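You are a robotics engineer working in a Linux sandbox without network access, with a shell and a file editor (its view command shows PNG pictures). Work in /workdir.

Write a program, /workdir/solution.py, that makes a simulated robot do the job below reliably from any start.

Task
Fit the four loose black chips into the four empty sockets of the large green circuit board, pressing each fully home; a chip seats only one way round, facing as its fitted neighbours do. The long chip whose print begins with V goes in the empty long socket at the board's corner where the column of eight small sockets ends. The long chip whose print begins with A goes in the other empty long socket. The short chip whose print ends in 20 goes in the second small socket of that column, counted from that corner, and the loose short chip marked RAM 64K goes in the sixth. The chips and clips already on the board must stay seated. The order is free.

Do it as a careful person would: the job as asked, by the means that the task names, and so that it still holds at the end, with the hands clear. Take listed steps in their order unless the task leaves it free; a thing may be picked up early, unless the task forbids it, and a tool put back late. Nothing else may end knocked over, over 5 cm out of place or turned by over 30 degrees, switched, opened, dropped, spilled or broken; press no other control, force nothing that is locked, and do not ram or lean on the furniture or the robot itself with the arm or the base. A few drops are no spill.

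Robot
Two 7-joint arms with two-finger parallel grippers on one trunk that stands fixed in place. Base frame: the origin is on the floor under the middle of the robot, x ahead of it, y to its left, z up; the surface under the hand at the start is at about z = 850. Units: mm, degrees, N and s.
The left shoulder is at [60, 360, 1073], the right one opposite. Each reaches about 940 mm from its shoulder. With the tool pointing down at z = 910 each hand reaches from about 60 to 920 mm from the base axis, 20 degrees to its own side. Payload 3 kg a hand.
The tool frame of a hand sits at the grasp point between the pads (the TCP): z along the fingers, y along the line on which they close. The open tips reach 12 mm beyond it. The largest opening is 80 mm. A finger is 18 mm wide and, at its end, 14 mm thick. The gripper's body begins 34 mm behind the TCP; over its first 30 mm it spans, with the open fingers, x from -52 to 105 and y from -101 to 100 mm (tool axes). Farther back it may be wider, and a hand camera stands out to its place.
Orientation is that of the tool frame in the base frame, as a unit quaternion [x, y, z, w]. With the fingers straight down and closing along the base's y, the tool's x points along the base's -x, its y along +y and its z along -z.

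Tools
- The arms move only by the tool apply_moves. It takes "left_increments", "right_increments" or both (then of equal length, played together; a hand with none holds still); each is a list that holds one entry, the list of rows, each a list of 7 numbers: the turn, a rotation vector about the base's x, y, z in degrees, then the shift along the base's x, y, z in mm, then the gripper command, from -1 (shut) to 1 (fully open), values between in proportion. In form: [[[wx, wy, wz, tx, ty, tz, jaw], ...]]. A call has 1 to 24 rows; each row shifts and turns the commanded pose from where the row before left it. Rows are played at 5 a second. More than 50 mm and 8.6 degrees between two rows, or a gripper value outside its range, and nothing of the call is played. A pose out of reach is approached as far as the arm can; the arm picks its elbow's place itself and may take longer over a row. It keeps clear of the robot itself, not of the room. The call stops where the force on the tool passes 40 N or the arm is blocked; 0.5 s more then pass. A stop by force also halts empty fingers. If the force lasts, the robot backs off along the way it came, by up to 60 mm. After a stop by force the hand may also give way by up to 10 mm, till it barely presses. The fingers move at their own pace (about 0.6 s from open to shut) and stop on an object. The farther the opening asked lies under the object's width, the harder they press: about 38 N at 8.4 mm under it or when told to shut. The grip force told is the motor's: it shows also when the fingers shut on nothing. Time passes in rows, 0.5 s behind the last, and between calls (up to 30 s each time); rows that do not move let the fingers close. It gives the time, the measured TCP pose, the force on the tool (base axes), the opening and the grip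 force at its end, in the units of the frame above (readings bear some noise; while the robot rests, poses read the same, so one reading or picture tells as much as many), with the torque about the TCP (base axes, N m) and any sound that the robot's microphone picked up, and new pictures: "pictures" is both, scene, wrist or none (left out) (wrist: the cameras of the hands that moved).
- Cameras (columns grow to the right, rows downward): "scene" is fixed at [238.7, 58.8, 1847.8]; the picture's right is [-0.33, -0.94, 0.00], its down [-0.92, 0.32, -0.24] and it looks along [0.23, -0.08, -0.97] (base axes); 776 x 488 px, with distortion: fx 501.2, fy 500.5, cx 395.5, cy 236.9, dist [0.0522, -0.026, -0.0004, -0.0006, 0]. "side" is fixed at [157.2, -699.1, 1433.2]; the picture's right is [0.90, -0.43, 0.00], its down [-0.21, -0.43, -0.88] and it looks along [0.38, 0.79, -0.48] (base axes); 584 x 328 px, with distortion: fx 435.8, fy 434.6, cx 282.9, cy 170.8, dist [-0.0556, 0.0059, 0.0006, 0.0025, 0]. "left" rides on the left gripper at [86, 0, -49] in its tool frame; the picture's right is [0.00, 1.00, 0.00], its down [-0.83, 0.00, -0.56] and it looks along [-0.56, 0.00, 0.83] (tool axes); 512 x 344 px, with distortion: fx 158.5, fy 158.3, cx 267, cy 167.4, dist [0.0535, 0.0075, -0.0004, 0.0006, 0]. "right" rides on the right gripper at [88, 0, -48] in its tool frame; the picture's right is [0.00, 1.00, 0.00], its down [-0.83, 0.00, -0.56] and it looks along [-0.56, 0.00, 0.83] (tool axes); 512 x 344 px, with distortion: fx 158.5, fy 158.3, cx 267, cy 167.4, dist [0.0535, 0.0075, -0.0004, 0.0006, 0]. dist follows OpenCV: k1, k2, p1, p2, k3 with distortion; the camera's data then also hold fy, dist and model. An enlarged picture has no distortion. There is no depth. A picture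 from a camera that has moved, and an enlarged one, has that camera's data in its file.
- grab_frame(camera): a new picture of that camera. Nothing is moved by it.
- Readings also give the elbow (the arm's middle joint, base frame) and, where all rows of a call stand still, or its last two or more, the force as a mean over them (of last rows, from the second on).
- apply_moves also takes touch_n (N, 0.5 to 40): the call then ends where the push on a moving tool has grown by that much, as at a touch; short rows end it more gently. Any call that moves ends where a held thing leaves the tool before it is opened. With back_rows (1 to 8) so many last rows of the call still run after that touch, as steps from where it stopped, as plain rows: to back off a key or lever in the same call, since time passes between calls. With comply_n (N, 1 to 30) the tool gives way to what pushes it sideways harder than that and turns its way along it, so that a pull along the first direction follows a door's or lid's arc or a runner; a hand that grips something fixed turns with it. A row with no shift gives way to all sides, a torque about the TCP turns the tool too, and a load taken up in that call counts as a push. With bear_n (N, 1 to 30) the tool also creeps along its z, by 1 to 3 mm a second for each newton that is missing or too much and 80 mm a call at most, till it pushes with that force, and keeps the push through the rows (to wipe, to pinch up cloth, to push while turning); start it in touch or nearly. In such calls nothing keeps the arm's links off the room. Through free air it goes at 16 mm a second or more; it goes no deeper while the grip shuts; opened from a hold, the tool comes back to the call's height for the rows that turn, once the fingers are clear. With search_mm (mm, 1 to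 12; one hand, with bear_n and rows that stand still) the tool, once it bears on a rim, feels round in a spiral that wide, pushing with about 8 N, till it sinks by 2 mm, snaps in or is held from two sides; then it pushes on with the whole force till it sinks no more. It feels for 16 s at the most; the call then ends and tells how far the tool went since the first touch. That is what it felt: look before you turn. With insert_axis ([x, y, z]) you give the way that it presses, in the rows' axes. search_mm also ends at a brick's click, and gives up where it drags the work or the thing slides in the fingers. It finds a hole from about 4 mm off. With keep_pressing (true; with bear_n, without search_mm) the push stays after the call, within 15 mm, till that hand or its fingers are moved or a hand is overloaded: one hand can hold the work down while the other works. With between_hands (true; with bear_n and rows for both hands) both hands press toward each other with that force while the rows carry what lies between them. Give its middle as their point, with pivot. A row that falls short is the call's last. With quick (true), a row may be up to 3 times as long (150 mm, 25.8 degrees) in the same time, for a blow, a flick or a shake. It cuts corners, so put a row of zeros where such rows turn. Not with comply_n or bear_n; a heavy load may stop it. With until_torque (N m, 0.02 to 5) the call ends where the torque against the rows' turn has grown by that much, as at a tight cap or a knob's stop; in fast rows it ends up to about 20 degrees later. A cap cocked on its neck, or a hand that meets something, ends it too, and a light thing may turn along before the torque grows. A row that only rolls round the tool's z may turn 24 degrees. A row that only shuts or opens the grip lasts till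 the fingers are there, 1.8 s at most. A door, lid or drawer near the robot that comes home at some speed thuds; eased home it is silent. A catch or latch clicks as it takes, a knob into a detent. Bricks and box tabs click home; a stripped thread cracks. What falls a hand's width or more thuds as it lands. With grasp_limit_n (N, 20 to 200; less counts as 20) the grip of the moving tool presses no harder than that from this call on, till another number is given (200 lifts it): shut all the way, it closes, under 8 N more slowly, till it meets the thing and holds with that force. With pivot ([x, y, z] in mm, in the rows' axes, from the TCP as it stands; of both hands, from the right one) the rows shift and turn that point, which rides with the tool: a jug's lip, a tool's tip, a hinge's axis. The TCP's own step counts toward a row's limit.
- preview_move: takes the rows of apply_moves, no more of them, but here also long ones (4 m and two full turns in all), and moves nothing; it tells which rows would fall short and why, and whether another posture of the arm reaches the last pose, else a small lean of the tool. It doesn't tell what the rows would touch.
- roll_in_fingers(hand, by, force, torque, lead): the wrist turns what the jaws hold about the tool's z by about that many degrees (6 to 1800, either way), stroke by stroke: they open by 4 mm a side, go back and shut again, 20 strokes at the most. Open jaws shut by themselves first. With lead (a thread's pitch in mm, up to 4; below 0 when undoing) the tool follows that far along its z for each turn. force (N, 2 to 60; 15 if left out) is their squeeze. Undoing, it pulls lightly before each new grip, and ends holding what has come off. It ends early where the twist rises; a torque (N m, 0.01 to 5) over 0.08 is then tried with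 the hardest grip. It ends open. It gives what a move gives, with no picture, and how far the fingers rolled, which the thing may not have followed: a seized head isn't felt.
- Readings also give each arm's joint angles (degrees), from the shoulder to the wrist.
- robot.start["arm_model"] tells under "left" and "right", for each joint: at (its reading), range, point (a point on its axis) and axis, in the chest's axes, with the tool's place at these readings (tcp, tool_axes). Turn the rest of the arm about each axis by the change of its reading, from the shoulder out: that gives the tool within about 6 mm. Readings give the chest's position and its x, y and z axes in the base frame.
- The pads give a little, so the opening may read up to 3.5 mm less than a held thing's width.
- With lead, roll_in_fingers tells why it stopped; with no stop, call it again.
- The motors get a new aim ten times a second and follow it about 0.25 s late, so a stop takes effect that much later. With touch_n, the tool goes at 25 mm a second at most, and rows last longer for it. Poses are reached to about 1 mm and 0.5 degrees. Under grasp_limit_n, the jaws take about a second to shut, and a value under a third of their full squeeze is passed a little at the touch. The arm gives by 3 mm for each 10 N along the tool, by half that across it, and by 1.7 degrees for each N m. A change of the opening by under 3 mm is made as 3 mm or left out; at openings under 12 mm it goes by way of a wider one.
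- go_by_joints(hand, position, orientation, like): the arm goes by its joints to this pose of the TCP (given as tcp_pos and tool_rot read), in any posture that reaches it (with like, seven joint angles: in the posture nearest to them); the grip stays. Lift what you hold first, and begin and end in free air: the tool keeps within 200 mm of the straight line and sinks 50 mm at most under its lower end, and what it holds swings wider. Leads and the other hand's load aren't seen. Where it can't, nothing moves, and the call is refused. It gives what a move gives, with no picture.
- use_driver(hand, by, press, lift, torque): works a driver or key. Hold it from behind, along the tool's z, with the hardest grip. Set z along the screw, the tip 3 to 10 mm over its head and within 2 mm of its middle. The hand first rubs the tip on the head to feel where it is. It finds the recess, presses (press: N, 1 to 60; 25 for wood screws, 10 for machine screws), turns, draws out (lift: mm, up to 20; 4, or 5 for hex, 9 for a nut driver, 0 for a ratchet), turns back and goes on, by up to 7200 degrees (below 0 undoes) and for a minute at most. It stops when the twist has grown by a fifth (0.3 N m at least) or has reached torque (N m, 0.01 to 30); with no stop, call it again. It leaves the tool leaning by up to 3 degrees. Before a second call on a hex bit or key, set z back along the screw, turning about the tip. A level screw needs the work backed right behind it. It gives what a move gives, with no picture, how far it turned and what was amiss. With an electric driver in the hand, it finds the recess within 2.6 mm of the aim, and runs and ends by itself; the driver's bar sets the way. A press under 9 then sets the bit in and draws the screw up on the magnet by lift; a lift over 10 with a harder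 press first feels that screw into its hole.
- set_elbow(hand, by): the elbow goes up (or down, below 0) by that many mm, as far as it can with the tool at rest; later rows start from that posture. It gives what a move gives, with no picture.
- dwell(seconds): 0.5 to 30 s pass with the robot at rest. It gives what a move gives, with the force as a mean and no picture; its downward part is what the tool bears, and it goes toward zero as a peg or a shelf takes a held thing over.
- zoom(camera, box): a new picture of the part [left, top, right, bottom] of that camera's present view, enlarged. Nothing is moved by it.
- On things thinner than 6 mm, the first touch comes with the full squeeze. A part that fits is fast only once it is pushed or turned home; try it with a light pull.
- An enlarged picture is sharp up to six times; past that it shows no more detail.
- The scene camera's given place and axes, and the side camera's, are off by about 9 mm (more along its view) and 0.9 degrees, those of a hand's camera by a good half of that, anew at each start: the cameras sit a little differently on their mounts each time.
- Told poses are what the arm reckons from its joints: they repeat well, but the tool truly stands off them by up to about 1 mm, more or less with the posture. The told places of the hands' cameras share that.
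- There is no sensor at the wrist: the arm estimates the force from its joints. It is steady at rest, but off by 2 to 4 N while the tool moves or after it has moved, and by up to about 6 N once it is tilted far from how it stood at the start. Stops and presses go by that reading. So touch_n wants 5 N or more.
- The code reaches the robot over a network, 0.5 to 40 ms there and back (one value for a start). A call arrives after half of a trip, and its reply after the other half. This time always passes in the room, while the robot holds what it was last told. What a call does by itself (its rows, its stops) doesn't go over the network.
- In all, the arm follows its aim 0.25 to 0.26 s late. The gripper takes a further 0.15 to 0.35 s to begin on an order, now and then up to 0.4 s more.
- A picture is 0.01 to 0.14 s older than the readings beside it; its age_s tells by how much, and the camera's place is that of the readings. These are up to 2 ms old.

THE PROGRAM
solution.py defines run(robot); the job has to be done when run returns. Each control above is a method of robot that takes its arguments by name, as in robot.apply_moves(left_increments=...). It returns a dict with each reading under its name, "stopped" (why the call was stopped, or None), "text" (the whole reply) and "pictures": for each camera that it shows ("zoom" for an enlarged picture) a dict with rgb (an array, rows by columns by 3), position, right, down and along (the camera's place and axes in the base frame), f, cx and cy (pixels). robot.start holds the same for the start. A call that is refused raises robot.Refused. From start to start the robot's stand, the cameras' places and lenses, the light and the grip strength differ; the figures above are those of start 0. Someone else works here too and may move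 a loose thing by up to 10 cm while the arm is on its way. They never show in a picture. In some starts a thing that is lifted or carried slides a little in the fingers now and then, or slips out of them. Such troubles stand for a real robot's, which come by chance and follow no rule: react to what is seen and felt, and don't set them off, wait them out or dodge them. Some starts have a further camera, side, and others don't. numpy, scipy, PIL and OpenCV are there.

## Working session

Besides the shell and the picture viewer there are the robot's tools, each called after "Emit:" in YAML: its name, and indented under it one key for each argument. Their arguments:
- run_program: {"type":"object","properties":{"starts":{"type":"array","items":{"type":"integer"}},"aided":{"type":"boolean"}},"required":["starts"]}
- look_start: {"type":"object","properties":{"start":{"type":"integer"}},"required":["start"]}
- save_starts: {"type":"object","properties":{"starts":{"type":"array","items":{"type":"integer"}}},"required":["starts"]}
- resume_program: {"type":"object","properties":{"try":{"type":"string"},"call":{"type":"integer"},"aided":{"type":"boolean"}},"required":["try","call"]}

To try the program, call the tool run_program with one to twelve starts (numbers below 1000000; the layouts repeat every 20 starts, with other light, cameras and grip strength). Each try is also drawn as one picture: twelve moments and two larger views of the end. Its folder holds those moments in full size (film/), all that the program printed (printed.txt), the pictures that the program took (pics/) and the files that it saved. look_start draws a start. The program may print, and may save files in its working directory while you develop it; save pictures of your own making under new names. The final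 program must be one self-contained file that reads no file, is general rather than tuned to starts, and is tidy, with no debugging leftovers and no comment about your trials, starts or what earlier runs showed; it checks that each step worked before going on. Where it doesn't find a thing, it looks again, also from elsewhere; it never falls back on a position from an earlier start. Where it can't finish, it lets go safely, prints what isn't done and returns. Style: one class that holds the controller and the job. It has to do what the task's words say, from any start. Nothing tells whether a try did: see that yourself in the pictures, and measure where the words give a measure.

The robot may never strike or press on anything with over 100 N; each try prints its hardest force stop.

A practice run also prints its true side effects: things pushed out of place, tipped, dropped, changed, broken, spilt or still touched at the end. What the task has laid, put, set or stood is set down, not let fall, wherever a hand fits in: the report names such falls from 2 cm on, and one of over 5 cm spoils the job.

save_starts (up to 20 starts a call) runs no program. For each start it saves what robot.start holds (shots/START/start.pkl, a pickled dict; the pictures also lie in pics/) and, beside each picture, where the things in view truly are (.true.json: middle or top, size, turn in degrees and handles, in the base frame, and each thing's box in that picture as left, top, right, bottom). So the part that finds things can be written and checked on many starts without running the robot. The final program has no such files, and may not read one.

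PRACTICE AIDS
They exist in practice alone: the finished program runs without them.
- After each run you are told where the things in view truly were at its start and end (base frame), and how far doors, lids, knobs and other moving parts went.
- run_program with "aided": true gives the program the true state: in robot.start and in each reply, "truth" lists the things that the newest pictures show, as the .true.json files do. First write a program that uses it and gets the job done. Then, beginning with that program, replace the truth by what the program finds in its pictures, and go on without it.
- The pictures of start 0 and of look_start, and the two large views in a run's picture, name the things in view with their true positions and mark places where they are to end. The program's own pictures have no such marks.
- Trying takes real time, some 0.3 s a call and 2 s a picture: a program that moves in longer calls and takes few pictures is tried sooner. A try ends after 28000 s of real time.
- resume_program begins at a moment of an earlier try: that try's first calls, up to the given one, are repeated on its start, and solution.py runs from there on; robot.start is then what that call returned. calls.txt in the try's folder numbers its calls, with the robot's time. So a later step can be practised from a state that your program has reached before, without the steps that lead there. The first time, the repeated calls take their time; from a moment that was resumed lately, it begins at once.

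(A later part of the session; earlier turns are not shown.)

```bash
cd /workdir && cat dev/core.py && wc -l dev/*.py
```

```text
"""Fit four loose DIP chips into the four empty sockets of a circuit board.

Each hand camera is calibrated on its own finger pads. Chips and sockets are found by their rows of pins and then
measured by fitting an edge model to enlarged pictures. A chip is set on its socket and pressed home with the shut
fingers till it snaps in. Poses are 4 x 4 matrices in the base frame (mm, degrees). The frame of a chip or socket sits
in the middle of its top, with x along its length toward the notch and z up.
"""
import re
from itertools import combinations
from types import SimpleNamespace

import cv2
import numpy as np
from numpy.linalg import inv, norm
from scipy.ndimage import map_coordinates
from scipy.optimize import least_squares
from scipy.spatial.transform import Rotation

# Packages: pins a side; half sizes of the top; half spans of the pins and of the socket's contacts; depths under the
# top of the pins' shoulders, of the body's underside and of the pins' tips; the place of the pin-1 dot; whether it is
# gripped across or by its ends; how far over the socket the parts around it leave room for the fingertips.
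LONG = SimpleNamespace(pins=20, length=25.62, width=6.72, span=7.73, contacts=7.49,
                       shoulder=1.62, body=3.74, height=7.2, dot=(22.4, 4.4), across=True, room=1.5)
SHORT = SimpleNamespace(pins=8, length=9.6, width=3.0, span=4.06, contacts=3.85,
                        shoulder=1.37, body=3.3, height=6.8, dot=(7.2, 1.8), across=False, room=3.5)
PITCH, SEATED = 2.54, 4.0

# The chips of the job: what the print says, the package, and whether a line ends with that text or begins with it.
MARKS = {"V": (LONG, False), "20": (SHORT, True), "64K": (SHORT, True), "A": (LONG, False)}

# Gripper, in the tool frame: the fingertips, and the black pad's face toward the camera, upper edge and thickness.
TIP, PAD_FACE, PAD_EDGE, PAD_THICKNESS = 12.2, 8.75, -5.6, 9.45
GRIP_DEPTH, TOUCH_FORCE, PRESS_FORCE = 4.3, 6, 28
SIDE = {"left": 1, "right": -1}
DOWN = np.diag([-1.0, 1.0, -1.0, 1.0])

# Rough heights of the bench and of the parts on the board, and a height at which a hand passes over everything.
BENCH, BOARD, CLEAR = 850.0, 862.0, 960.0


def pose(position=(0, 0, 0), yaw=0.0):
    """A level pose."""
    return offset([*position, 0, 0, yaw])


def offset(vector):
    """The transform for a shift and a rotation vector."""
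    matrix = np.eye(4)
    matrix[:3, 3] = vector[:3]
    matrix[:3, :3] = Rotation.from_rotvec(vector[3:], degrees=True).as_matrix()
    return matrix


def raised(matrix, by):
    return pose((0, 0, by)) @ matrix


def leaned(angle):
    """A turn about the y axis."""
    return offset([0, 0, 0, 0, angle, 0])


def turn_of(matrix):
    return Rotation.from_matrix(matrix[:3, :3]).as_rotvec(degrees=True)


def yaw_of(matrix):
    return np.degrees(np.arctan2(matrix[1, 0], matrix[0, 0]))


def level(matrix):
    return pose(matrix[:3, 3], yaw_of(matrix))


def apart(first, second):
    """The distance between two poses as seen from above."""
    return norm(first[:2, 3] - second[:2, 3])


def wrap(angle, period=360.0):
    return (angle + period / 2) % period - period / 2


def transform(matrix, points):
    return np.asarray(points, float) @ matrix[:3, :3].T + matrix[:3, 3]


def grid(*axes):
    """All combinations of the given values, one a row."""
    return np.stack(np.meshgrid(*axes, indexing="ij"), -1).reshape(-1, len(axes))


def spread(reach, step):
    count = int(round(reach / step))
    return np.arange(-count, count + 1) * step


class ChipFitter:
    """The controller of both arms and the job that it does. One hand works while the other is parked."""

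    def __init__(self, robot):
        self.robot = robot
        self.state = robot.start
        self.hand = "left"
        self.opening = 80.0
        self.latched = False
        self.lens = robot.start["pictures"]
        self.mount = {hand: inv(self.tool(hand)) @ self.camera_pose(self.lens[hand]) for hand in SIDE}
        self.board = None
        self.tasks = {mark: SimpleNamespace(mark=mark, kind=kind, chip=None, socket=None, done=False)
                      for mark, (kind, _) in MARKS.items()}

    # ---------------------------------------------------------------- motion

    def tool(self, hand=None):
        hand = hand or self.hand
        matrix = pose(self.state[hand + "_tcp_pos"])
        matrix[:3, :3] = Rotation.from_quat(self.state[hand + "_tool_rot"]).as_matrix()
        return matrix

    def width(self):
        return self.state[self.hand + "_grip_width"]

    def holding(self):
        return self.opening == 0 and self.width() > 3

    def wrist_yaw(self, yaw, period=360.0):
        """Of the headings that differ from yaw by whole periods, the easiest one, kept within the wrist's range."""
        easy = -45 * SIDE[self.hand]
        return easy + np.clip(wrap(yaw - easy, period), -110, 110)

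    def play(self, steps, **options):
        """Play steps of turn and shift, and listen for a chip going in or out; tell whether all steps ran."""
        rows = [[*map(float, step), float(self.opening / 40 - 1)] for step in steps]
        for first in range(0, len(rows), 24):
            self.state = self.robot.apply_moves(**{self.hand + "_increments": [rows[first:first + 24]]}, **options)
            for sound in re.findall("snap|pop", self.state.get("heard") or ""):
                self.latched = sound == "snap"
            if self.state["stopped"]:
                return False
        return True

    def move(self, *goals, step=40.0, rest=1, **options):
        """Go straight through tool poses, by at most step mm a row; tell whether the hand reached the last one."""
        steps = []
        for start, goal in zip((self.tool(), *goals), goals):
            turn = self.wrist_yaw(yaw_of(goal @ DOWN)) - self.wrist_yaw(yaw_of(start @ DOWN))
            lean = turn_of(inv(pose(yaw=turn) @ start) @ goal)
            shift = goal[:3, 3] - start[:3, 3]
            count = int(max(norm(shift) / step, (abs(turn) + norm(lean)) / 8)) + 1
            way = [pose(yaw=turn * part) @ start @ offset([0, 0, 0, *lean * part])
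                   for part in np.linspace(0, 1, count + 1)]
            steps += [[*turn_of(after @ inv(before)), *shift / count] for before, after in zip(way, way[1:])]
        return self.play(steps + [[0] * 6] * rest, **options) and norm((self.tool() - goals[-1])[:3, 3]) < 12

    def lower(self, goal, step=1.0, force=TOUCH_FORCE):
        """Go slowly toward a tool pose till the hand is there or meets the force."""
        return self.move(goal, step=step, rest=0, touch_n=force)

    def travel(self, goal):
        """Go to a tool pose by a way that passes over everything on the bench."""
        over = [raised(end, max(CLEAR - end[2, 3], 0)) for end in (self.tool(), goal)]
        return self.move(*over, goal, rest=2)

    def set_jaws(self, opening):
        self.opening = opening
        self.play([[0] * 6] * 2)

    def park(self):
        self.travel(pose((450, SIDE[self.hand] * 420, 1100)) @ DOWN)

    def choose_hand(self, frame):
        """Work with the left hand unless the place lies clearly to the right."""
        hand = "left" if frame[1, 3] > -50 else "right"
        if hand != self.hand:
            self.park()
            self.hand = hand

    # ---------------------------------------------------------------- pictures

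    @staticmethod
    def camera_pose(picture):
        matrix = pose(picture["position"])
        axes = np.stack([picture["right"], picture["down"], picture["along"]], 1)
        matrix[:3, :3] = Rotation.from_matrix(axes).as_matrix()
        return matrix

    def make_view(self, picture, camera):
        gray = picture["rgb"].astype(np.float32).mean(2)
        return SimpleNamespace(rgb=picture["rgb"], gray=gray, smooth=cv2.GaussianBlur(gray, (0, 0), 1.0),
                               f=picture["f"], centre=np.array([picture["cx"], picture["cy"]]),
                               camera=camera, tool=self.tool(), width=self.width())

    def look(self, frame, reach):
        """An enlarged picture, by the hand's camera, of a box with the given half sizes around a frame."""
        lens, camera = self.lens[self.hand], self.tool() @ self.mount[self.hand]
        corners = transform(inv(camera) @ frame, grid(*[(-half, half) for half in reach]))
        flat = corners[:, :2] / np.maximum(corners[:, 2:], 1)
        square = (flat ** 2).sum(1, keepdims=True)
        pixels = flat * (1 + lens["dist"][0] * square + lens["dist"][1] * square ** 2) * lens["f"]
        full = np.array(lens["rgb"].shape[1::-1])
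        size = full * np.clip((np.ptp(pixels, axis=0) / full).max(), 1 / 6, 1)
        corner = np.clip((pixels.min(0) + pixels.max(0) - size) / 2 + (lens["cx"], lens["cy"]), 0, full - size)
        box = [int(round(value)) for value in (*corner, *corner + size)]
        return self.make_view(self.robot.zoom(camera=self.hand, box=box)["pictures"]["zoom"], camera)

    def scan(self, middle, reach):
        """A sharp picture of a wide level area, joined from enlarged ones, as if the camera looked straight down."""
        half, scale = np.array([45, 66]), 0.3
        counts = np.ceil(np.array(reach) / half).astype(int)
        xs, ys = ((2 * np.arange(count) + 1 - count) * size for count, size in zip(counts, half))

        def tile(x, y):
            frame = pose(middle + (x, y, 0))
            view = self.look(frame, (*half + 1, 0))
            return self.plan_view(view, view.rgb, frame, half, scale)[:-1, :-1]

        rgb = np.vstack([np.hstack([tile(x, y) for x in xs]) for y in ys])[::-1].copy()
        eye = (self.tool() @ self.mount[self.hand])[:3, 3]
        column, row = ((eye - middle)[:2] + counts * half) / scale
        picture = {"rgb": rgb, "f": (eye - middle)[2] / scale, "cx": column, "cy": len(rgb) - 1 - row}
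        return self.make_view(picture, pose(eye, 180) @ DOWN)

    @staticmethod
    def project(view, frame, points):
        points = transform(inv(view.camera) @ frame, points)
        return view.centre + view.f * points[..., :2] / points[..., 2:]

    def plan_view(self, view, image, frame, reach, scale):
        """The image laid on a frame's xy plane: x grows along the columns and y along the rows."""
        x, y = np.meshgrid(spread(reach[0], scale), spread(reach[1], scale))
        pixels = self.project(view, frame, np.stack([x, y, np.zeros_like(x)], -1)).astype(np.float32)
        return cv2.remap(image, pixels, None, cv2.INTER_LINEAR)

    # ---------------------------------------------------------------- edge models

    @staticmethod
    def make_model(groups, body=None):
        """Join groups of (sign, normal, edges). The sign tells which side of the edges is brighter; 0 is either."""
        return SimpleNamespace(edges=np.array([edge for _, _, edges in groups for edge in edges], float),
                               group=np.repeat(np.arange(len(groups)), [len(edges) for _, _, edges in groups]),
                               sign=np.array([group[0] for group in groups]),
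                               normal=np.array([group[1] for group in groups], float), body=body)

    @staticmethod
    def pieces(start, end, count):
        points = np.linspace(start, end, count + 1)
        return list(zip(points, points[1:]))

    def pad_model(self, width):
        x, inner, outer, top = PAD_FACE, width / 2 + 1.5, width / 2 + PAD_THICKNESS, PAD_EDGE
        edges = (self.pieces((x, -outer, top + 0.5), (x, -outer, 8.5), 7)
                 + self.pieces((x, outer, 8.5), (x, outer, top + 0.5), 7)
                 + self.pieces((x, outer - 2.2, top), (x, inner, top), 4)
                 + self.pieces((x, -inner, top), (x, 2.2 - outer, top), 4))
        return self.make_model([(-1, (1, 0, 0), edges)])

    def socket_model(self, kind):
        square = np.array([(-1, -1, 0), (-1, 1, 0), (1, 1, 0), (1, -1, 0), (-1, -1, 0)]) * (0.7, 0.61, 0)
        contacts = grid((np.arange(kind.pins) - (kind.pins - 1) / 2) * PITCH, (-kind.contacts, kind.contacts), [0])
        edges = [contact + square[side:side + 2] for contact in contacts for side in range(4)]
        return self.make_model([(1, (0, 0, 1), edges)])

    def chip_model(self, kind):
        pins = (np.arange(kind.pins) - (kind.pins - 1) / 2) * PITCH
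        y, top, tip, end, half = kind.span, -kind.shoulder, -kind.height, kind.length, kind.width - 0.2

        def flanks(size, start, stop):
            return [edge for x in pins for edge in (((x - size, *start), (x - size, *stop)),
                                                    ((x + size, *stop), (x + size, *start)))]

        def rims(size, z):
            return [((x - size, y, z), (x + size, y, z)) for x in pins]

        one_side = [(1, (0, 0, 1), flanks(0.78, (y - 0.7, top), (y, top))),
                    (0, (0, 0, 1), rims(0.78, top)),
                    (1, (0, 1, 0), flanks(0.78, (y, top), (y, top - 1))),
                    (0, (0, 1, 0), flanks(0.3, (y, tip + 2.7), (y, tip)) + rims(0.3, tip)),
                    (0, (0, 0, 1), self.pieces((1 - end, kind.width, 0), (end - 1, kind.width, 0), kind.pins)),
                    (0, (0, 0, 1), self.pieces((end, half, 0), (end, -half, 0), kind.pins // 2)),
                    (0, (1, 0, 0), self.pieces((end, half, -kind.body), (end, -half, -kind.body), kind.pins // 2))]
        flip = np.array([-1, -1, 1])
        other_side = [(sign, flip * normal, flip * np.array(edges)) for sign, normal, edges in one_side]
        body = ((0.05 - end, 0.05 - kind.width, -kind.body), (end - 0.05, kind.width - 0.05, -0.02))
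        return self.make_model(one_side + other_side, body)

    @staticmethod
    def hidden(points, eye, box):
        """Which of the points a box hides from the eye."""
        low, high = ((np.array(corner) - points) / (eye - points + 1e-9) for corner in box)
        return np.maximum(np.minimum(low, high).max(1), 0) < np.maximum(low, high).min(1)

    def visible(self, view, model, frame):
        """The part of a chip's model that neither its body nor the fingers hide."""
        if model.body is None:
            return model
        middles, eye = model.edges.mean(1), (inv(frame) @ view.camera)[:3, 3]
        keep = ((eye - middles) * model.normal[model.group]).sum(1) > 0.35 * norm(eye - middles, axis=1)
        keep &= ~self.hidden(middles, eye, model.body)
        middles, eye = transform(inv(view.tool) @ frame, middles), (inv(view.tool) @ view.camera)[:3, 3]
        for side in (1, -1):
            finger = ((-PAD_FACE, side * view.width / 2, -30), (PAD_FACE, side * (view.width / 2 + 15), TIP))
            keep &= ~self.hidden(middles, eye, finger)
        return SimpleNamespace(**{**vars(model), "edges": model.edges[keep], "group": model.group[keep]})

    def outline(self, view, model, frame):
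        """The ends of the model's edges in the picture, and their normals."""
        ends = self.project(view, frame, model.edges)
        along = ends[:, 1] - ends[:, 0]
        return ends, along[:, ::-1] * (-1, 1) / norm(along, axis=1, keepdims=True)

    def align(self, view, model, frames, shifts):
        """Of all the frames, each moved by all the shifts, the pose whose edges agree best with the picture."""
        to_camera = inv(view.camera)
        blur = max(1.0, 0.15 * view.f / (to_camera @ frames[0])[2, 3])
        image = np.log(cv2.GaussianBlur(view.gray, (0, 0), blur) + 8)
        slopes = [np.pad(slope[1:-1, 1:-1] * 20 * blur, 1) for slope in np.gradient(image)]
        moved = (shifts @ to_camera[:3, :3].T).astype(np.float32)
        model = self.visible(view, model, frames[len(frames) // 2])
        members = np.eye(len(model.sign), dtype=np.float32)[model.group]
        best = []
        for frame in frames:
            normals = self.outline(view, model, frame)[1].astype(np.float32)
            middles = transform(to_camera @ frame, model.edges.mean(1)).astype(np.float32)
            x, y, z = (moved[:, None, axis] + middles[:, axis] for axis in range(3))
            column = np.clip(x / z * view.f + float(view.centre[0] + 0.5), 0, image.shape[1] - 1).astype(np.int32)
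            row = np.clip(y / z * view.f + float(view.centre[1] + 0.5), 0, image.shape[0] - 1).astype(np.int32)
            sums = np.tanh(slopes[1][row, column] * normals[:, 0] + slopes[0][row, column] * normals[:, 1]) @ members
            scores = np.where(model.sign == 0, abs(sums), sums * model.sign).sum(1)
            best.append((scores.max(), pose(shifts[scores.argmax()]) @ frame))
        return max(best, key=lambda entry: entry[0])[1]

    def find_edges(self, view, model, frame, reach):
        """For each edge of the model: where it is in the picture, its normal, and how clearly it shows."""
        ends, normals = self.outline(view, model, frame)
        across = spread(reach + 0.75, 0.25)
        points = np.linspace(ends[:, 0], ends[:, 1], 9)[1:-1, :, None] + normals[:, None] * across[:, None]
        values = map_coordinates(view.smooth, [points[..., 1], points[..., 0]], order=1, mode="nearest").mean(0)
        across, rise = across[3:-3], values[:, 6:] - values[:, :-6]
        contrast = np.tanh(8 * rise / (values[:, 6:] + values[:, :-6] + 10)) @ np.exp(-(across / 2) ** 2)
        seen = np.sign(np.bincount(model.group, contrast, len(model.sign)))
        rise = rise * np.where(model.sign == 0, seen, model.sign)[model.group, None]
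        peak, at = rise.max(1), across[rise.argmax(1)]
        mass = np.maximum(rise - 0.7 * peak[:, None], 0) * (abs(across - at[:, None]) < 2)
        places = ends.mean(1) + normals * (mass @ across / (mass.sum(1) + 1e-9))[:, None]
        inside = ((places > 3) & (places < np.array(view.gray.shape[::-1]) - 4)).all(1) & (abs(at) < reach)
        length = np.minimum(norm(ends[:, 1] - ends[:, 0], axis=1), 20)
        return places, normals, inside * np.clip(peak / 3, 0, 1) * np.sqrt(length / 10)

    def edge_errors(self, view, model, frame, found):
        places, normals, _ = found
        return ((self.project(view, frame, model.edges).mean(1) - places) * normals).sum(1)

    def refine(self, view, model, frame, play):
        """Fit the pose, whose six parts may vary by about play; also give the share of edges that then agree."""
        model, change, play = self.visible(view, model, frame), np.zeros(6), np.array(play, float)
        if len(model.edges) < 12:
            return frame, 0.0
        for reach in (4.0, 3.0, 2.5):
            found = self.find_edges(view, model, frame @ offset(change), reach)
            change = least_squares(
                lambda v: np.r_[self.edge_errors(view, model, frame @ offset(v), found) * found[2] / 0.4, v / play],
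                change, loss="soft_l1", x_scale=play).x
        frame = frame @ offset(change)
        return frame, np.mean((found[2] > 0.2) & (abs(self.edge_errors(view, model, frame, found)) < 0.9))

    # ---------------------------------------------------------------- finding and reading

    def pin_rows(self, view, frame, reach, yaws):
        """Chips and sockets about the plane of a frame, found by their two rows of bright spots."""
        scale, found = PITCH / 4, []
        blur = max(0.4, 0.25 * view.f / norm(frame[:3, 3] - view.camera[:3, 3]))
        image = np.log(cv2.GaussianBlur(view.gray, (0, 0), blur) + 8)
        for yaw in yaws:
            turned = pose(frame[:3, 3], yaw)
            plan = self.plan_view(view, image, turned, (reach, reach), scale)
            spots = np.clip((plan - np.maximum(np.roll(plan, 2, 1), np.roll(plan, -2, 1))) / 0.15, -0.5, None)
            spots = np.tanh(np.maximum(spots, np.roll(spots, -1, 0)))
            for kind in (LONG, SHORT):
                last, half = 2 * (kind.pins - 1), round(kind.contacts / scale)
                row = sum(np.roll(spots, step, 1) for step in range(-last, last + 1, 4))
                row -= sum(np.maximum(np.roll(spots, step, 1), 0) for step in (-last - 4, last + 4))
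                score = np.minimum(np.roll(row, half, 0), np.roll(row, -half, 0)) / kind.pins
                for i, j in np.argwhere((score > 0.45) & (score == cv2.dilate(score, np.ones((7, 21))))):
                    place = turned @ pose([(j - len(plan) // 2) * scale, (i + 0.5 - len(plan) // 2) * scale, 0])
                    found.append(SimpleNamespace(kind=kind, pose=place, across=kind.across, score=score[i, j]))
        found = self.distinct(found)
        for item in found:
            floor = self.plan_view(view, view.rgb, item.pose, (item.kind.length - 4, item.kind.width - 2), 0.5)
            item.empty = self.greenness(floor).mean() > 0.12
        return found

    @staticmethod
    def distinct(found):
        """The finds, best first, without those that lie on a better one."""
        kept = []
        for item in sorted(found, key=lambda entry: -entry.score):
            places = [(abs((inv(other.pose) @ item.pose)[:2, 3]), other.kind) for other in kept]
            if not any(x < kind.length and y < kind.width for (x, y), kind in places):
                kept.append(item)
        return kept

    @staticmethod
    def greenness(rgb):
        red, green, blue = np.moveaxis(rgb.astype(np.float32), -1, 0)
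        return (green - np.maximum(red, 0.8 * blue)) / (green + 8)

    @staticmethod
    def ray_shifts(view, frame, sideways, depth, step):
        """Shifts of a frame across and along the camera's line of sight to it."""
        ray = frame[:3, 3] - view.camera[:3, 3]
        axes = np.linalg.svd(ray[None])[2]
        return grid(spread(depth, 3 * step), spread(sideways, step), spread(sideways, step)) @ axes

    def notch_sign(self, view, kind, frame):
        """Above 0 where the pin-1 dot and the notch lie toward the frame's +x, below 0 for the other end."""
        image, marks = np.log(view.smooth + 8), []
        for end in (frame, frame @ pose(yaw=180)):
            dot = self.plan_view(view, image, end @ pose([*kind.dot, 0]), (0.8, 0.8), 0.1)
            notch = self.plan_view(view, image, end @ pose([kind.length - 0.9, 0, 0]), (0.4, 0.5), 0.1)
            marks.append(2 * dot.std() + np.median(dot) - notch.mean())
        return marks[0] - marks[1]

    def print_lines(self, view, kind, frame):
        """The lines of print on a chip's top, each cut to its ink, in both ways of reading."""
        top = self.plan_view(view, view.gray, frame, (min(kind.length - 3.2, 9), kind.width - 0.4), 0.05)[::-1]
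        top = cv2.GaussianBlur(top, (0, 0), 1.0)
        top = cv2.morphologyEx(top, cv2.MORPH_TOPHAT, np.ones((25, 25)))
        ink = (top > (np.median(top) + np.percentile(top, 99)) / 2).astype(np.uint8)
        inked = np.diff(np.r_[0, ink.sum(1) > 0.15 * ink.sum(1).max(), 0])
        lines = []
        for first, last in zip(np.flatnonzero(inked > 0), np.flatnonzero(inked < 0)):
            columns = np.flatnonzero(ink[first:last].sum(0) > 2)
            if last - first >= 15 and len(columns) > 30:
                line = top[first:last, columns[0]:columns[-1] + 1]
                lines += [line, line[::-1, ::-1]]
        return lines

    @staticmethod
    def likeness(lines, text, at_end):
        """How well some line begins, or ends, with the text."""
        glyphs = np.zeros((120, 80 * len(text) + 40), np.uint8)
        cv2.putText(glyphs, text, (20, 90), cv2.FONT_HERSHEY_SIMPLEX, 3, 255, 12)
        left, top, width, height = cv2.boundingRect(glyphs)
        glyphs = glyphs[top:top + height, left:left + width].astype(np.float32)
        best = 0.0
        for line in lines:
            for squeeze in np.arange(0.6, 1.15, 0.02):
                size = int(squeeze * len(line) * width / height)
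                if size <= line.shape[1]:
                    pair = (line[:, -size:] if at_end else line[:, :size],
                            cv2.resize(glyphs, (size, len(line)), interpolation=cv2.INTER_AREA))
                    seen, drawn = (cv2.GaussianBlur(part, (0, 0), len(line) / 16).ravel() for part in pair)
                    best = max(best, np.corrcoef(seen, drawn)[0, 1])
        return best

   39 dev/base.py
  456 dev/core.py
  498 dev/core_old.py
  357 dev/job.py
   52 dev/log.py
   15 dev/mont.py
   22 dev/off.py
   28 dev/sweep.py
  130 dev/vis.py
   11 dev/x1.py
   16 dev/x2.py
   37 dev/x3.py
 1661 total
```

```bash
cd /workdir && cat dev/job.py
```

```text
    # ---------------------------------------------------------------- measuring

    def calibrate(self):
        """Correct the camera's place on the hand by where it sees the finger pads; tell whether they were clear."""
        for doubt, step in ((18, 0.4), (1, 0.2)):
            view = self.look(self.tool() @ pose((PAD_FACE, 0, 0)), (0, 24 + doubt, 10))
            model = self.pad_model(view.width)
            pads = self.align(view, model, [view.tool], self.ray_shifts(view, view.tool, doubt, doubt, step))
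            pads, quality = self.refine(view, model, pads, (9, 9, 9, 0.3, 0.01, 0.3))
            if quality < 0.6:
                return False
            self.mount[self.hand] = inv(pads) @ view.camera
        return True

    def stance(self, thing):
        """The level frame at a chip or socket that heads the easier of the two ways in which the hand can grip."""
        return pose(thing.pose[:3, 3], self.wrist_yaw(yaw_of(thing.pose) + (0 if thing.across else 90), 180))

    def fit(self, view, thing, guess, leans=((0, 0),)):
        """The pose of a chip or empty socket near a guess, and the share of its edges that agree with the picture."""
        kind = thing.kind
        model = self.socket_model(kind) if thing.empty else self.chip_model(kind)
        frames = [guess @ pose(yaw=yaw) @ offset([0, 0, 0, *lean, 0])
                  for lean in leans for yaw in spread(72, 12) / kind.length]
        frame = self.align(view, model, frames, self.ray_shifts(view, guess, 1.25, 2.25, 0.25))
        play = (2, 2, 2, 0.3, 0.3, 2) if thing.empty else (2, 2, 2, 2, 2, 2)
        frame = self.refine(view, model, frame, play)[0]
        fits = [self.refine(view, model, frame @ pose((pins * PITCH, 0, 0)), play) for pins in (0, -1, 1)]
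        return max(fits, key=lambda entry: entry[1])

    def locate(self, thing, doubt=0):
        """Measure a chip or empty socket within doubt mm of its supposed place; give the picture if it is there."""
        kind, sink = thing.kind, 0 if thing.empty else thing.kind.shoulder
        view = self.look(thing.pose, (kind.length + doubt + 2, kind.span + doubt + 2, 4))
        guesses = [thing.pose]
        if doubt:
            yaws = yaw_of(thing.pose) + spread(8, 2)
            finds = self.pin_rows(view, raised(thing.pose, -sink), kind.length + doubt + 6, yaws)
            guesses += [raised(find.pose, sink) for find in finds
                        if find.kind is kind and apart(find.pose, thing.pose) < doubt][:2]
        frame, quality = max((self.fit(view, thing, guess) for guess in guesses), key=lambda entry: entry[1])
        if quality < 0.6:
            return None
        thing.pose = frame
        return view

    def examine(self, chip):
        """Look at a chip from close above to measure it and see how it faces; give the picture if that worked."""
        for behind in (20, 45):
            eye = (DOWN @ self.mount[self.hand])[:3, 3]
            self.travel(self.stance(chip) @ pose((-behind, 0, 112) - eye) @ DOWN)
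            view = self.locate(chip, 6)
            sign = self.notch_sign(view, chip.kind, chip.pose) if view else 0
            if abs(sign) > 0.25:
                chip.pose = chip.pose @ pose(yaw=0 if sign > 0 else 180)
                return view
        return None

    def identify(self, chip):
        """Examine a loose chip and, if its print is clear, hand it to the task that names it."""
        view = self.examine(chip)
        if view:
            lines = self.print_lines(view, chip.kind, chip.pose)
            (other, _), (best, mark) = sorted((self.likeness(lines, mark, at_end), mark)
                                              for mark, (kind, at_end) in MARKS.items() if kind is chip.kind)
            if best > max(0.45, other + 0.1) and not self.tasks[mark].done:
                self.tasks[mark].chip = chip

    def measure_hold(self, chip):
        """Measure how a chip sits in the fingers; tell whether that is deep and straight enough to fit it."""
        kind, model, tool = chip.kind, self.chip_model(chip.kind), self.tool()
        view = self.look(raised(tool @ chip.hold, -4), (kind.length + 3, kind.span + 3, 7))
        middle = pose(chip.hold[:3, 3])
        frames = [tool @ middle @ leaned(lean) @ inv(middle) @ chip.hold
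                  for lean in spread(6, 0.5 if kind is LONG else 3)]
        shifts = grid(spread(1.2, 0.2), spread(0.8, 0.2), np.arange(-1, 5, 0.2)) @ tool[:3, :3].T
        frame, quality = self.refine(view, model, self.align(view, model, frames, shifts), (2, 2, 2, 3, 3, 1))
        if quality < 0.5:
            return False
        chip.hold = inv(tool) @ frame
        return chip.hold[2, 3] < TIP - 1 and norm(turn_of(inv(level(frame)) @ frame)) < 5

    # ---------------------------------------------------------------- the board

    def green_outline(self, view):
        """The frame and the half sizes of the largest green thing in a picture, if that is large enough."""
        green = (self.greenness(cv2.GaussianBlur(view.rgb, (0, 0), 1.5)) > 0.12).astype(np.uint8)
        gap = int(16 * view.f / (view.camera[2, 3] - BOARD)) | 1
        green = cv2.morphologyEx(green, cv2.MORPH_CLOSE, np.ones((gap, gap)))
        patches = cv2.findContours(green, cv2.RETR_EXTERNAL, cv2.CHAIN_APPROX_SIMPLE)[0]
        if not patches:
            return None
        flat = (max(patches, key=cv2.contourArea)[:, 0] - view.centre) / view.f
        rays = flat @ view.camera[:3, :2].T + view.camera[:3, 2]
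        points = view.camera[:2, 3] + rays[:, :2] * (BOARD - view.camera[2, 3]) / rays[:, 2:]
        middle, size, yaw = cv2.minAreaRect(points.astype(np.float32))
        if min(size) < 120:
            return None
        return SimpleNamespace(pose=pose((*middle, BOARD), yaw), half=np.array(size) / 2)

    def scan_from_above(self, frame, reach, aside=(0, 0)):
        self.travel(pose(frame[:3, 3] + (30 + aside[0], aside[1], 230)) @ leaned(15) @ DOWN)
        return self.scan(frame[:3, 3], reach)

    @staticmethod
    def find_column(parts):
        """The eight small sockets, filled or not, that stand side by side at even steps."""
        short = [part for part in parts if part.kind is SHORT and part.score > 0.6]
        places = np.array([part.pose[:2, 3] for part in short])
        best, column = 6.4, None
        for first, last in combinations(short, 2):
            along, across = abs((inv(first.pose) @ last.pose)[:2, 3])
            if along < 10 and 10.5 < across / 7 < 16:
                gaps = norm(np.linspace(first.pose[:2, 3], last.pose[:2, 3], 8)[:, None] - places, axis=2)
                members = [short[index] for index in gaps.argmin(1)]
                score = sum(member.score for member in members)
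                if gaps.min(1).max() < 3.5 and score > best:
                    best, column = score, members
        return column

    def name_sockets(self, parts):
        """For each mark, its socket and the fitted chips of its kind, nearest first; nothing if they don't add up."""
        column = self.find_column(parts)
        long = [part for part in parts if part.kind is LONG and part.score > 0.75]
        if not column or not long:
            return {}
        _, corner, way = min((apart(part.pose, column[::way][0].pose), index, way)
                             for index, part in enumerate(long) for way in (1, -1))
        others = [part for part in long if part.empty and part is not long[corner]]
        sockets = dict(zip(MARKS, [long[corner], column[::way][1], column[::way][5], *others]))
        for socket in sockets.values():
            fitted = [part for part in (long if socket.kind is LONG else column)
                      if all(part is not other for other in sockets.values())]
            socket.neighbours = sorted(fitted, key=lambda part: apart(part.pose, socket.pose))[:3]
        return sockets

    def survey_board(self):
        """Find the board and the sockets still to be filled; tell whether that worked."""
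        for camera, aside in (("scene", (0, 0)), ("scene", (-25, 50)), ("left", (15, -50)), ("right", (-50, 0))):
            self.park()
            picture = self.robot.grab_frame(camera=camera)["pictures"][camera]
            rough = self.green_outline(self.make_view(picture, self.camera_pose(picture)))
            if not rough:
                continue
            self.choose_hand(rough.pose)
            view = self.scan_from_above(rough.pose, abs(rough.pose[:2, :2]) @ rough.half + 20, aside)
            board = self.green_outline(view) or rough
            yaws = yaw_of(board.pose) + grid(spread(5, 1), (0, 90)).sum(1)
            parts = self.pin_rows(view, board.pose, board.half.max() + 20, yaws)
            sockets = self.name_sockets(parts)
            if all(task.done or task.mark in sockets for task in self.tasks.values()):
                board.fixed = [part for part in parts if all(part is not socket or self.tasks[mark].done
                                                             for mark, socket in sockets.items())]
                self.board = board
                for mark, socket in sockets.items():
                    socket.empty = True
                    self.tasks[mark].socket = socket
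                return True
        return False

    def measure_socket(self, socket):
        """Measure an empty socket, and turn its frame to face as a fitted neighbour does; tell whether that worked."""
        self.choose_hand(socket.pose)
        for place in ((30, 0, 48), (50, 0, 65)):
            self.travel(self.stance(socket) @ pose(place) @ DOWN)
            if self.locate(socket, 6):
                break
        else:
            return False
        for neighbour in socket.neighbours:
            neighbour.pose, neighbour.empty = pose((*neighbour.pose[:2, 3], socket.pose[2, 3] + SEATED),
                                                   yaw_of(socket.pose)), False
            if self.examine(neighbour):
                opposed = neighbour.pose[:3, 0] @ socket.pose[:3, 0] < 0
                socket.pose = level(socket.pose) @ pose(yaw=180 if opposed else 0)
                return True
        return False

    def on_board(self, frame):
        return (abs((inv(self.board.pose) @ frame)[:2, 3]) < self.board.half + 8).all()

    def beside_board(self, frame):
        """The nearest place just off the board, as a shift from the frame."""
        place = (inv(self.board.pose) @ frame)[:2, 3]
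        gaps = self.board.half + 25 - abs(place)
        axis = gaps.argmin()
        return self.board.pose[:3, axis] * np.sign(place[axis]) * gaps[axis]

    # ---------------------------------------------------------------- the loose chips

    def is_known(self, find):
        """Whether a find is a part of the board, or a chip whose place is known already."""
        known = self.board.fixed + [task.chip for task in self.tasks.values() if task.chip]
        return any(other.kind is find.kind and apart(other.pose, find.pose) < 4.5
                   and abs(wrap(yaw_of(other.pose) - yaw_of(find.pose), 180)) < 7 for other in known)

    def find_chip(self, task):
        """Look for a task's chip where it was last, then in scans farther and farther off; tell whether it is found."""
        if task.chip:
            chip, task.chip = task.chip, None
            self.identify(chip)
            middle = chip.pose[:2, 3]
        else:
            middle = np.array([self.board.pose[0, 3] - abs(self.board.pose[0, :2]) @ self.board.half - 160, 0])
        spots = [middle + shift for shift in sorted(grid(spread(400, 200), spread(330, 330)), key=norm)]
        for x, y in spots:
            if task.chip:
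                return True
            if not 150 < x < 780 or abs(y) > 450:
                continue
            frame = pose((x, y, BENCH + 6))
            self.choose_hand(frame)
            view = self.scan_from_above(frame, (135, 198))
            finds = self.distinct([find for height in (0, 6, 12)
                                   for find in self.pin_rows(view, raised(frame, height), 240, range(0, 180, 2))])
            for find in [find for find in finds if find.score > 0.6 and not find.empty and not self.is_known(find)][:8]:
                if any(other.kind is find.kind and not other.chip for other in self.tasks.values()):
                    self.identify(find)
        return task.chip is not None

    def pick(self, chip):
        """Grip a chip that has just been examined and lift it a little; tell whether it is held."""
        kind = chip.kind
        size = 2 * (kind.span if chip.across else kind.length)
        grip = raised(self.stance(chip), TIP - GRIP_DEPTH) @ DOWN
        self.opening = size + (7 if self.on_board(chip.pose) else 14)
        self.move(raised(grip, 35), raised(grip, 14))
        self.lower(grip, step=2.5)
        if not self.locate(chip):
            return False
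        chip.hold = inv(self.tool()) @ chip.pose
        if chip.hold[2, 3] > TIP - 1.2:
            chip.across = not chip.across
            return False
        chip.hold[1, 3] = 0
        self.set_jaws(0)
        if abs(self.width() - size) > 3.5:
            self.set_jaws(size + 7)
            return False
        return self.carry(chip, self.tool(), step=8)

    def carry(self, chip, *goals, step=18):
        """Take the held chip through tool poses, just over the parts on the board; tell whether it is still held."""
        height = BOARD + 8 + chip.kind.height + chip.hold[2, 3]
        self.move(*[raised(goal, height - goal[2, 3]) for goal in goals], step=step, rest=2)
        if self.holding():
            return True
        chip.pose = pose((*self.tool()[:2, 3], BENCH + chip.kind.height), yaw_of(self.tool() @ chip.hold))
        return False

    def let_go(self, chip):
        chip.pose = self.tool() @ chip.hold
        chip.across = chip.kind.across
        self.set_jaws(self.width() + 5)
        self.move(raised(self.tool(), 20), step=8, rest=0)

    def lay_down(self, task):
        """Set the held chip down off the board, facing as nearly like its socket as the wrist allows."""
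        chip, tool = task.chip, self.tool()
        place = tool[:3, 3] + (self.beside_board(tool) if self.on_board(tool) else 0)
        yaw = yaw_of(tool @ DOWN) + yaw_of(task.socket.pose) - yaw_of(tool @ chip.hold)
        if self.carry(chip, pose(place, yaw_of(tool @ DOWN)) @ DOWN, pose(place, self.wrist_yaw(yaw)) @ DOWN):
            self.lower(raised(self.tool(), BENCH + TIP - 3 - self.tool()[2, 3]), step=1.5)
            self.let_go(chip)

    def set_on_socket(self, task):
        """Bring the held chip in from the nearest edge of the board and set it on its socket; tell if it is there."""
        chip, socket = task.chip, task.socket
        if not self.measure_hold(chip):
            return False
        goal = socket.pose @ inv(chip.hold)
        if abs(wrap(yaw_of(goal @ DOWN) - yaw_of(self.stance(socket)))) > 90:
            return False
        aside = self.beside_board(socket.pose)
        entry = pose(aside) @ goal
        behind = max((entry - self.tool())[:3, 3] @ aside / (aside @ aside), 0)
        if not self.carry(chip, pose(aside * behind) @ self.tool(), entry) or not self.measure_hold(chip):
            return False
        if not self.locate(SimpleNamespace(**vars(socket))):
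            return False
        goal = socket.pose @ inv(chip.hold)
        goal[2, 3] = socket.pose[2, 3] + task.kind.room + TIP
        if not self.carry(chip, goal):
            return False
        self.move(raised(socket.pose, task.kind.height + 4.5) @ inv(chip.hold), step=3)
        self.lower(goal)
        self.let_go(chip)
        chip.pose = raised(socket.pose, SEATED)
        return True

    @staticmethod
    def in_socket(task):
        """Whether the chip, as last seen, sits down in its socket and faces the right way."""
        error = inv(raised(task.socket.pose, SEATED)) @ task.chip.pose
        return (abs(error[:3, 3]) < (3, 2.5, 1.8)).all() and norm(turn_of(error)) < 9

    def press(self, task):
        """Press the chip home with an edge of the shut fingers, which spares its neighbours; tell if it snapped in."""
        self.opening = 0
        for along in (0, 0.4, -0.4):
            middle = transform(task.chip.pose, (along * task.kind.length, 0, 0))
            edge = pose(middle, yaw_of(self.stance(task.socket))) @ leaned(7) @ pose((-PAD_FACE, 0, TIP)) @ DOWN
            self.move(raised(edge, 25), raised(edge, 8))
            self.lower(raised(edge, -4))
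            if abs(self.tool()[2, 3] - edge[2, 3]) < 2.5:
                self.lower(raised(self.tool(), -20), force=PRESS_FORCE)
            self.move(raised(self.tool(), 20), step=8, rest=0)
            if self.latched:
                return True
        return False

    # ---------------------------------------------------------------- the job

    def attempt(self, task):
        """Bring one chip on from wherever it lies: into its socket, or to where it can be gripped better."""
        self.latched = False
        astray = task.chip is not None and self.on_board(task.chip.pose)
        if not astray and not self.measure_socket(task.socket):
            if not (self.survey_board() and self.measure_socket(task.socket)):
                return
        if not self.find_chip(task):
            return
        self.choose_hand(task.socket.pose)
        chip = task.chip
        if not self.in_socket(task):
            ready = not astray and not self.on_board(chip.pose) and chip.across == task.kind.across
            if not self.pick(chip):
                return
            if not (ready and self.set_on_socket(task)):
                if self.holding():
                    self.lay_down(task)
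                return
            if not self.latched and self.examine(chip) and not self.in_socket(task):
                return
        self.press(task)
        task.done = self.in_socket(task) and self.latched if self.examine(chip) else self.latched

    def run(self):
        for self.hand in SIDE:
            self.opening = 20
            self.park()
            self.calibrate()
        self.opening = 34
        if self.survey_board():
            for task in list(self.tasks.values()) * 3:
                for _ in range(4):
                    if not task.done:
                        self.attempt(task)
        self.park()
        for task in self.tasks.values():
            if not task.done:
                print(f'Not done: the chip marked "{task.mark}" is not seated in its socket.')


def run(robot):
    ChipFitter(robot).run()
```

```bash
cd /workdir && cat dev/log.py dev/build.sh dev/sum.sh dev/off.py; ls runs runs/011
```

```text
# ======== dev only ========
import pickle, time, traceback
np.set_printoptions(precision=1, suppress=True, linewidth=200)
def lv(T): return '['+' '.join(f'{a:.1f}' for a in np.r_[T[:3,3],turn_of(inv(level(T))@T)[:2],yaw_of(T)])+']'
def brief(a):
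    if isinstance(a,np.ndarray): return lv(a) if a.shape==(4,4) else str(a)
    if isinstance(a,SimpleNamespace):
        if hasattr(a,'rgb'): return 'view'
        if hasattr(a,'mark'): return a.mark
        if hasattr(a,'pins'): return 'LS'[a.pins==8]
        return (brief(a.kind) if hasattr(a,'kind') else str(a.half))+lv(a.pose)
    if isinstance(a,float): return f'{a:.2f}'
    if isinstance(a,dict): return ' '.join(k+':'+brief(v) for k,v in a.items())
    if isinstance(a,(tuple,list)): return ','.join(map(brief,a[:6])) if not(len(a) and isinstance(a[0],np.ndarray) and a[0].size>16) else f'{len(a)}x'
    return str(a)
class Logged(ChipFitter):
    def __init__(s,robot):
        super().__init__(robot); s.views=[]; s.out=open('log.txt','w'); s.t0=time.time(); s.depth=0
    def log(s,*a): print(f"{s.state['clock']:.0f}|{time.time()-s.t0:.0f}|v{len(s.views)-1}"+' '*s.depth,*a,file=s.out,flush=True)
    def make_view(s,*a):
        v=super().make_view(*a); s.views.append(v); return v
    def scan(s,*a):
        n=len(s.views); v=super().scan(*a); s.views[n:]=[v]; return v
    def play(s,steps,**o):
        r=super().play(steps,**o); st=s.state; h=s.hand
        s.log('play',h[0],len(steps),*o.values(),lv(s.tool()@DOWN),'F',st[h+'_contact_force'],'w',s.width(),(st['stopped'] or '').replace('the force on the tool','F').split('): ')[-1][:30].upper(),'HEARD '+st['heard'] if st.get('heard') else ''); return r
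    def refine(s,view,model,frame,play):
        T,q=super().refine(view,model,frame,play); s.q=q; return T,q
    def measure_hold(s,chip):
        r=super().measure_hold(chip); s.log('hold',r,lv(DOWN@chip.hold),f'q{s.q:.2f}'); return r
    def let_go(s,chip):
        t=[t for t in s.tasks.values() if t.chip is chip][0]; s.log('let_go',lv(inv(t.socket.pose)@s.tool()@chip.hold)); return super().let_go(chip)
    def dump(s):
        pickle.dump([dict(rgb=v.rgb,f=v.f,cx=v.centre[0],cy=v.centre[1],camera=v.camera,tool=v.tool,width=v.width) for v in s.views],open('views.pkl','wb'))
def _wrap(name,before):
    f=getattr(ChipFitter,name)
    def g(s,*a,**k):
        t=brief(a[1:2] if name=='fit' else () if name in('name_sockets','notch_sign') else a)
        if before: s.log('>>',name,t)
        s.depth+=1
        try: r=getattr(super(Logged,s),name)(*a,**k)
        finally: s.depth-=1
        s.log(name,t,'=',brief(r)); return r
    setattr(Logged,name,g)
for n in 'calibrate fit locate notch_sign likeness green_outline name_sockets survey_board measure_socket find_chip pick lay_down set_on_socket in_socket press attempt'.split(): _wrap(n,n in('attempt',))
def run(robot):
    s=Dev(robot)
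    try: s.run()
    finally: s.dump()
Dev=Logged
#!/bin/sh
# build.sh [extra dev files]: logged solution
cd /workdir && cat dev/core.py dev/job.py dev/log.py "$@" > solution.py && python -c "import solution"
#!/bin/sh
# sum.sh RUN [start]: the key lines of the logs
for d in /workdir/runs/$1_start${2:-*}; do echo "== $d $(tail -1 $d/log.txt | cut -d' ' -f1) $(cat $d/printed.txt | tail -3)"; grep -E ">>|HEARD|let_go|= False|= None|LEFT THE|LIMIT|BLOCK|hold " $d/log.txt | grep -v "attempt.*= None" | sed -E 's/ +/ /g; s/\|[0-9]+\|/|/; s/F \[.*w /w /; s/F CHANGED BY AS MUCH AS WAS AS/T/' | cut -c1-130; done
import sys,pickle,time,glob; sys.path.insert(0,'/workdir/dev')
exec(open('/workdir/dev/core.py').read()+open('/workdir/dev/job.py').read())
from mont import mont
np.set_printoptions(precision=2,suppress=True,linewidth=170)
F=ChipFitter.__new__(ChipFitter); LONG.name='l'; SHORT.name='s'
def vec(T): return np.r_[T[:3,3],turn_of(T)]
def lv(T): return np.r_[T[:3,3],turn_of(inv(level(T))@T)[:2],yaw_of(T)]
def mk(p,camera,tool,width):
    return ChipFitter.make_view(SimpleNamespace(tool=lambda:tool,width=lambda:width),p,camera)
def toolof(p):
    T=pose(p['tcp']); T[:3,:3]=Rotation.from_quat(p['quat']).as_matrix(); return T
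def V(p,mount): return mk(p,toolof(p)@mount,toolof(p),p['width'])
def draw(v,items,k=1,gamma=.6):
    I=cv2.resize((255*(v.rgb/255.)**gamma).astype(np.uint8),None,fx=k,fy=k,interpolation=cv2.INTER_CUBIC if k>=1 else cv2.INTER_AREA)
    for M,T,*c in items:
        for a,b in F.project(v,T,F.visible(v,M,T).edges):
            cv2.line(I,tuple(np.int32(((a+.5)*k-.5)*16)),tuple(np.int32(((b+.5)*k-.5)*16)),c[0] if c else (255,60,0),1,cv2.LINE_AA,4)
    return I
def load(run,start=None):
    d=glob.glob(f'/workdir/runs/{run:03d}_start{"*" if start is None else start}')[0]
    return [mk(p,p['camera'],p['tool'],p['width']) for p in pickle.load(open(d+'/views.pkl','rb'))]
def show(f): return ' '.join(f"{i.kind.name}{'E' if i.empty else ''}({i.pose[0,3]:.0f},{i.pose[1,3]:.0f},{yaw_of(i.pose):.0f}){i.score:.2f}" for i in f)
runs:
002_start0
003_start0
004_start0
005_start0
005_start1
005_start2
005_start3
005_start4
005_start5
006_start0
006_start1
006_start2
007_start0
007_start1
007_start5
008_start0
009_start0
010_start0
010_start1
011_start10
011_start11
011_start2
011_start3
011_start4
011_start5
011_start6
011_start7
011_start8
011_start9ls: cannot access 'runs/011': No such file or directory
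```

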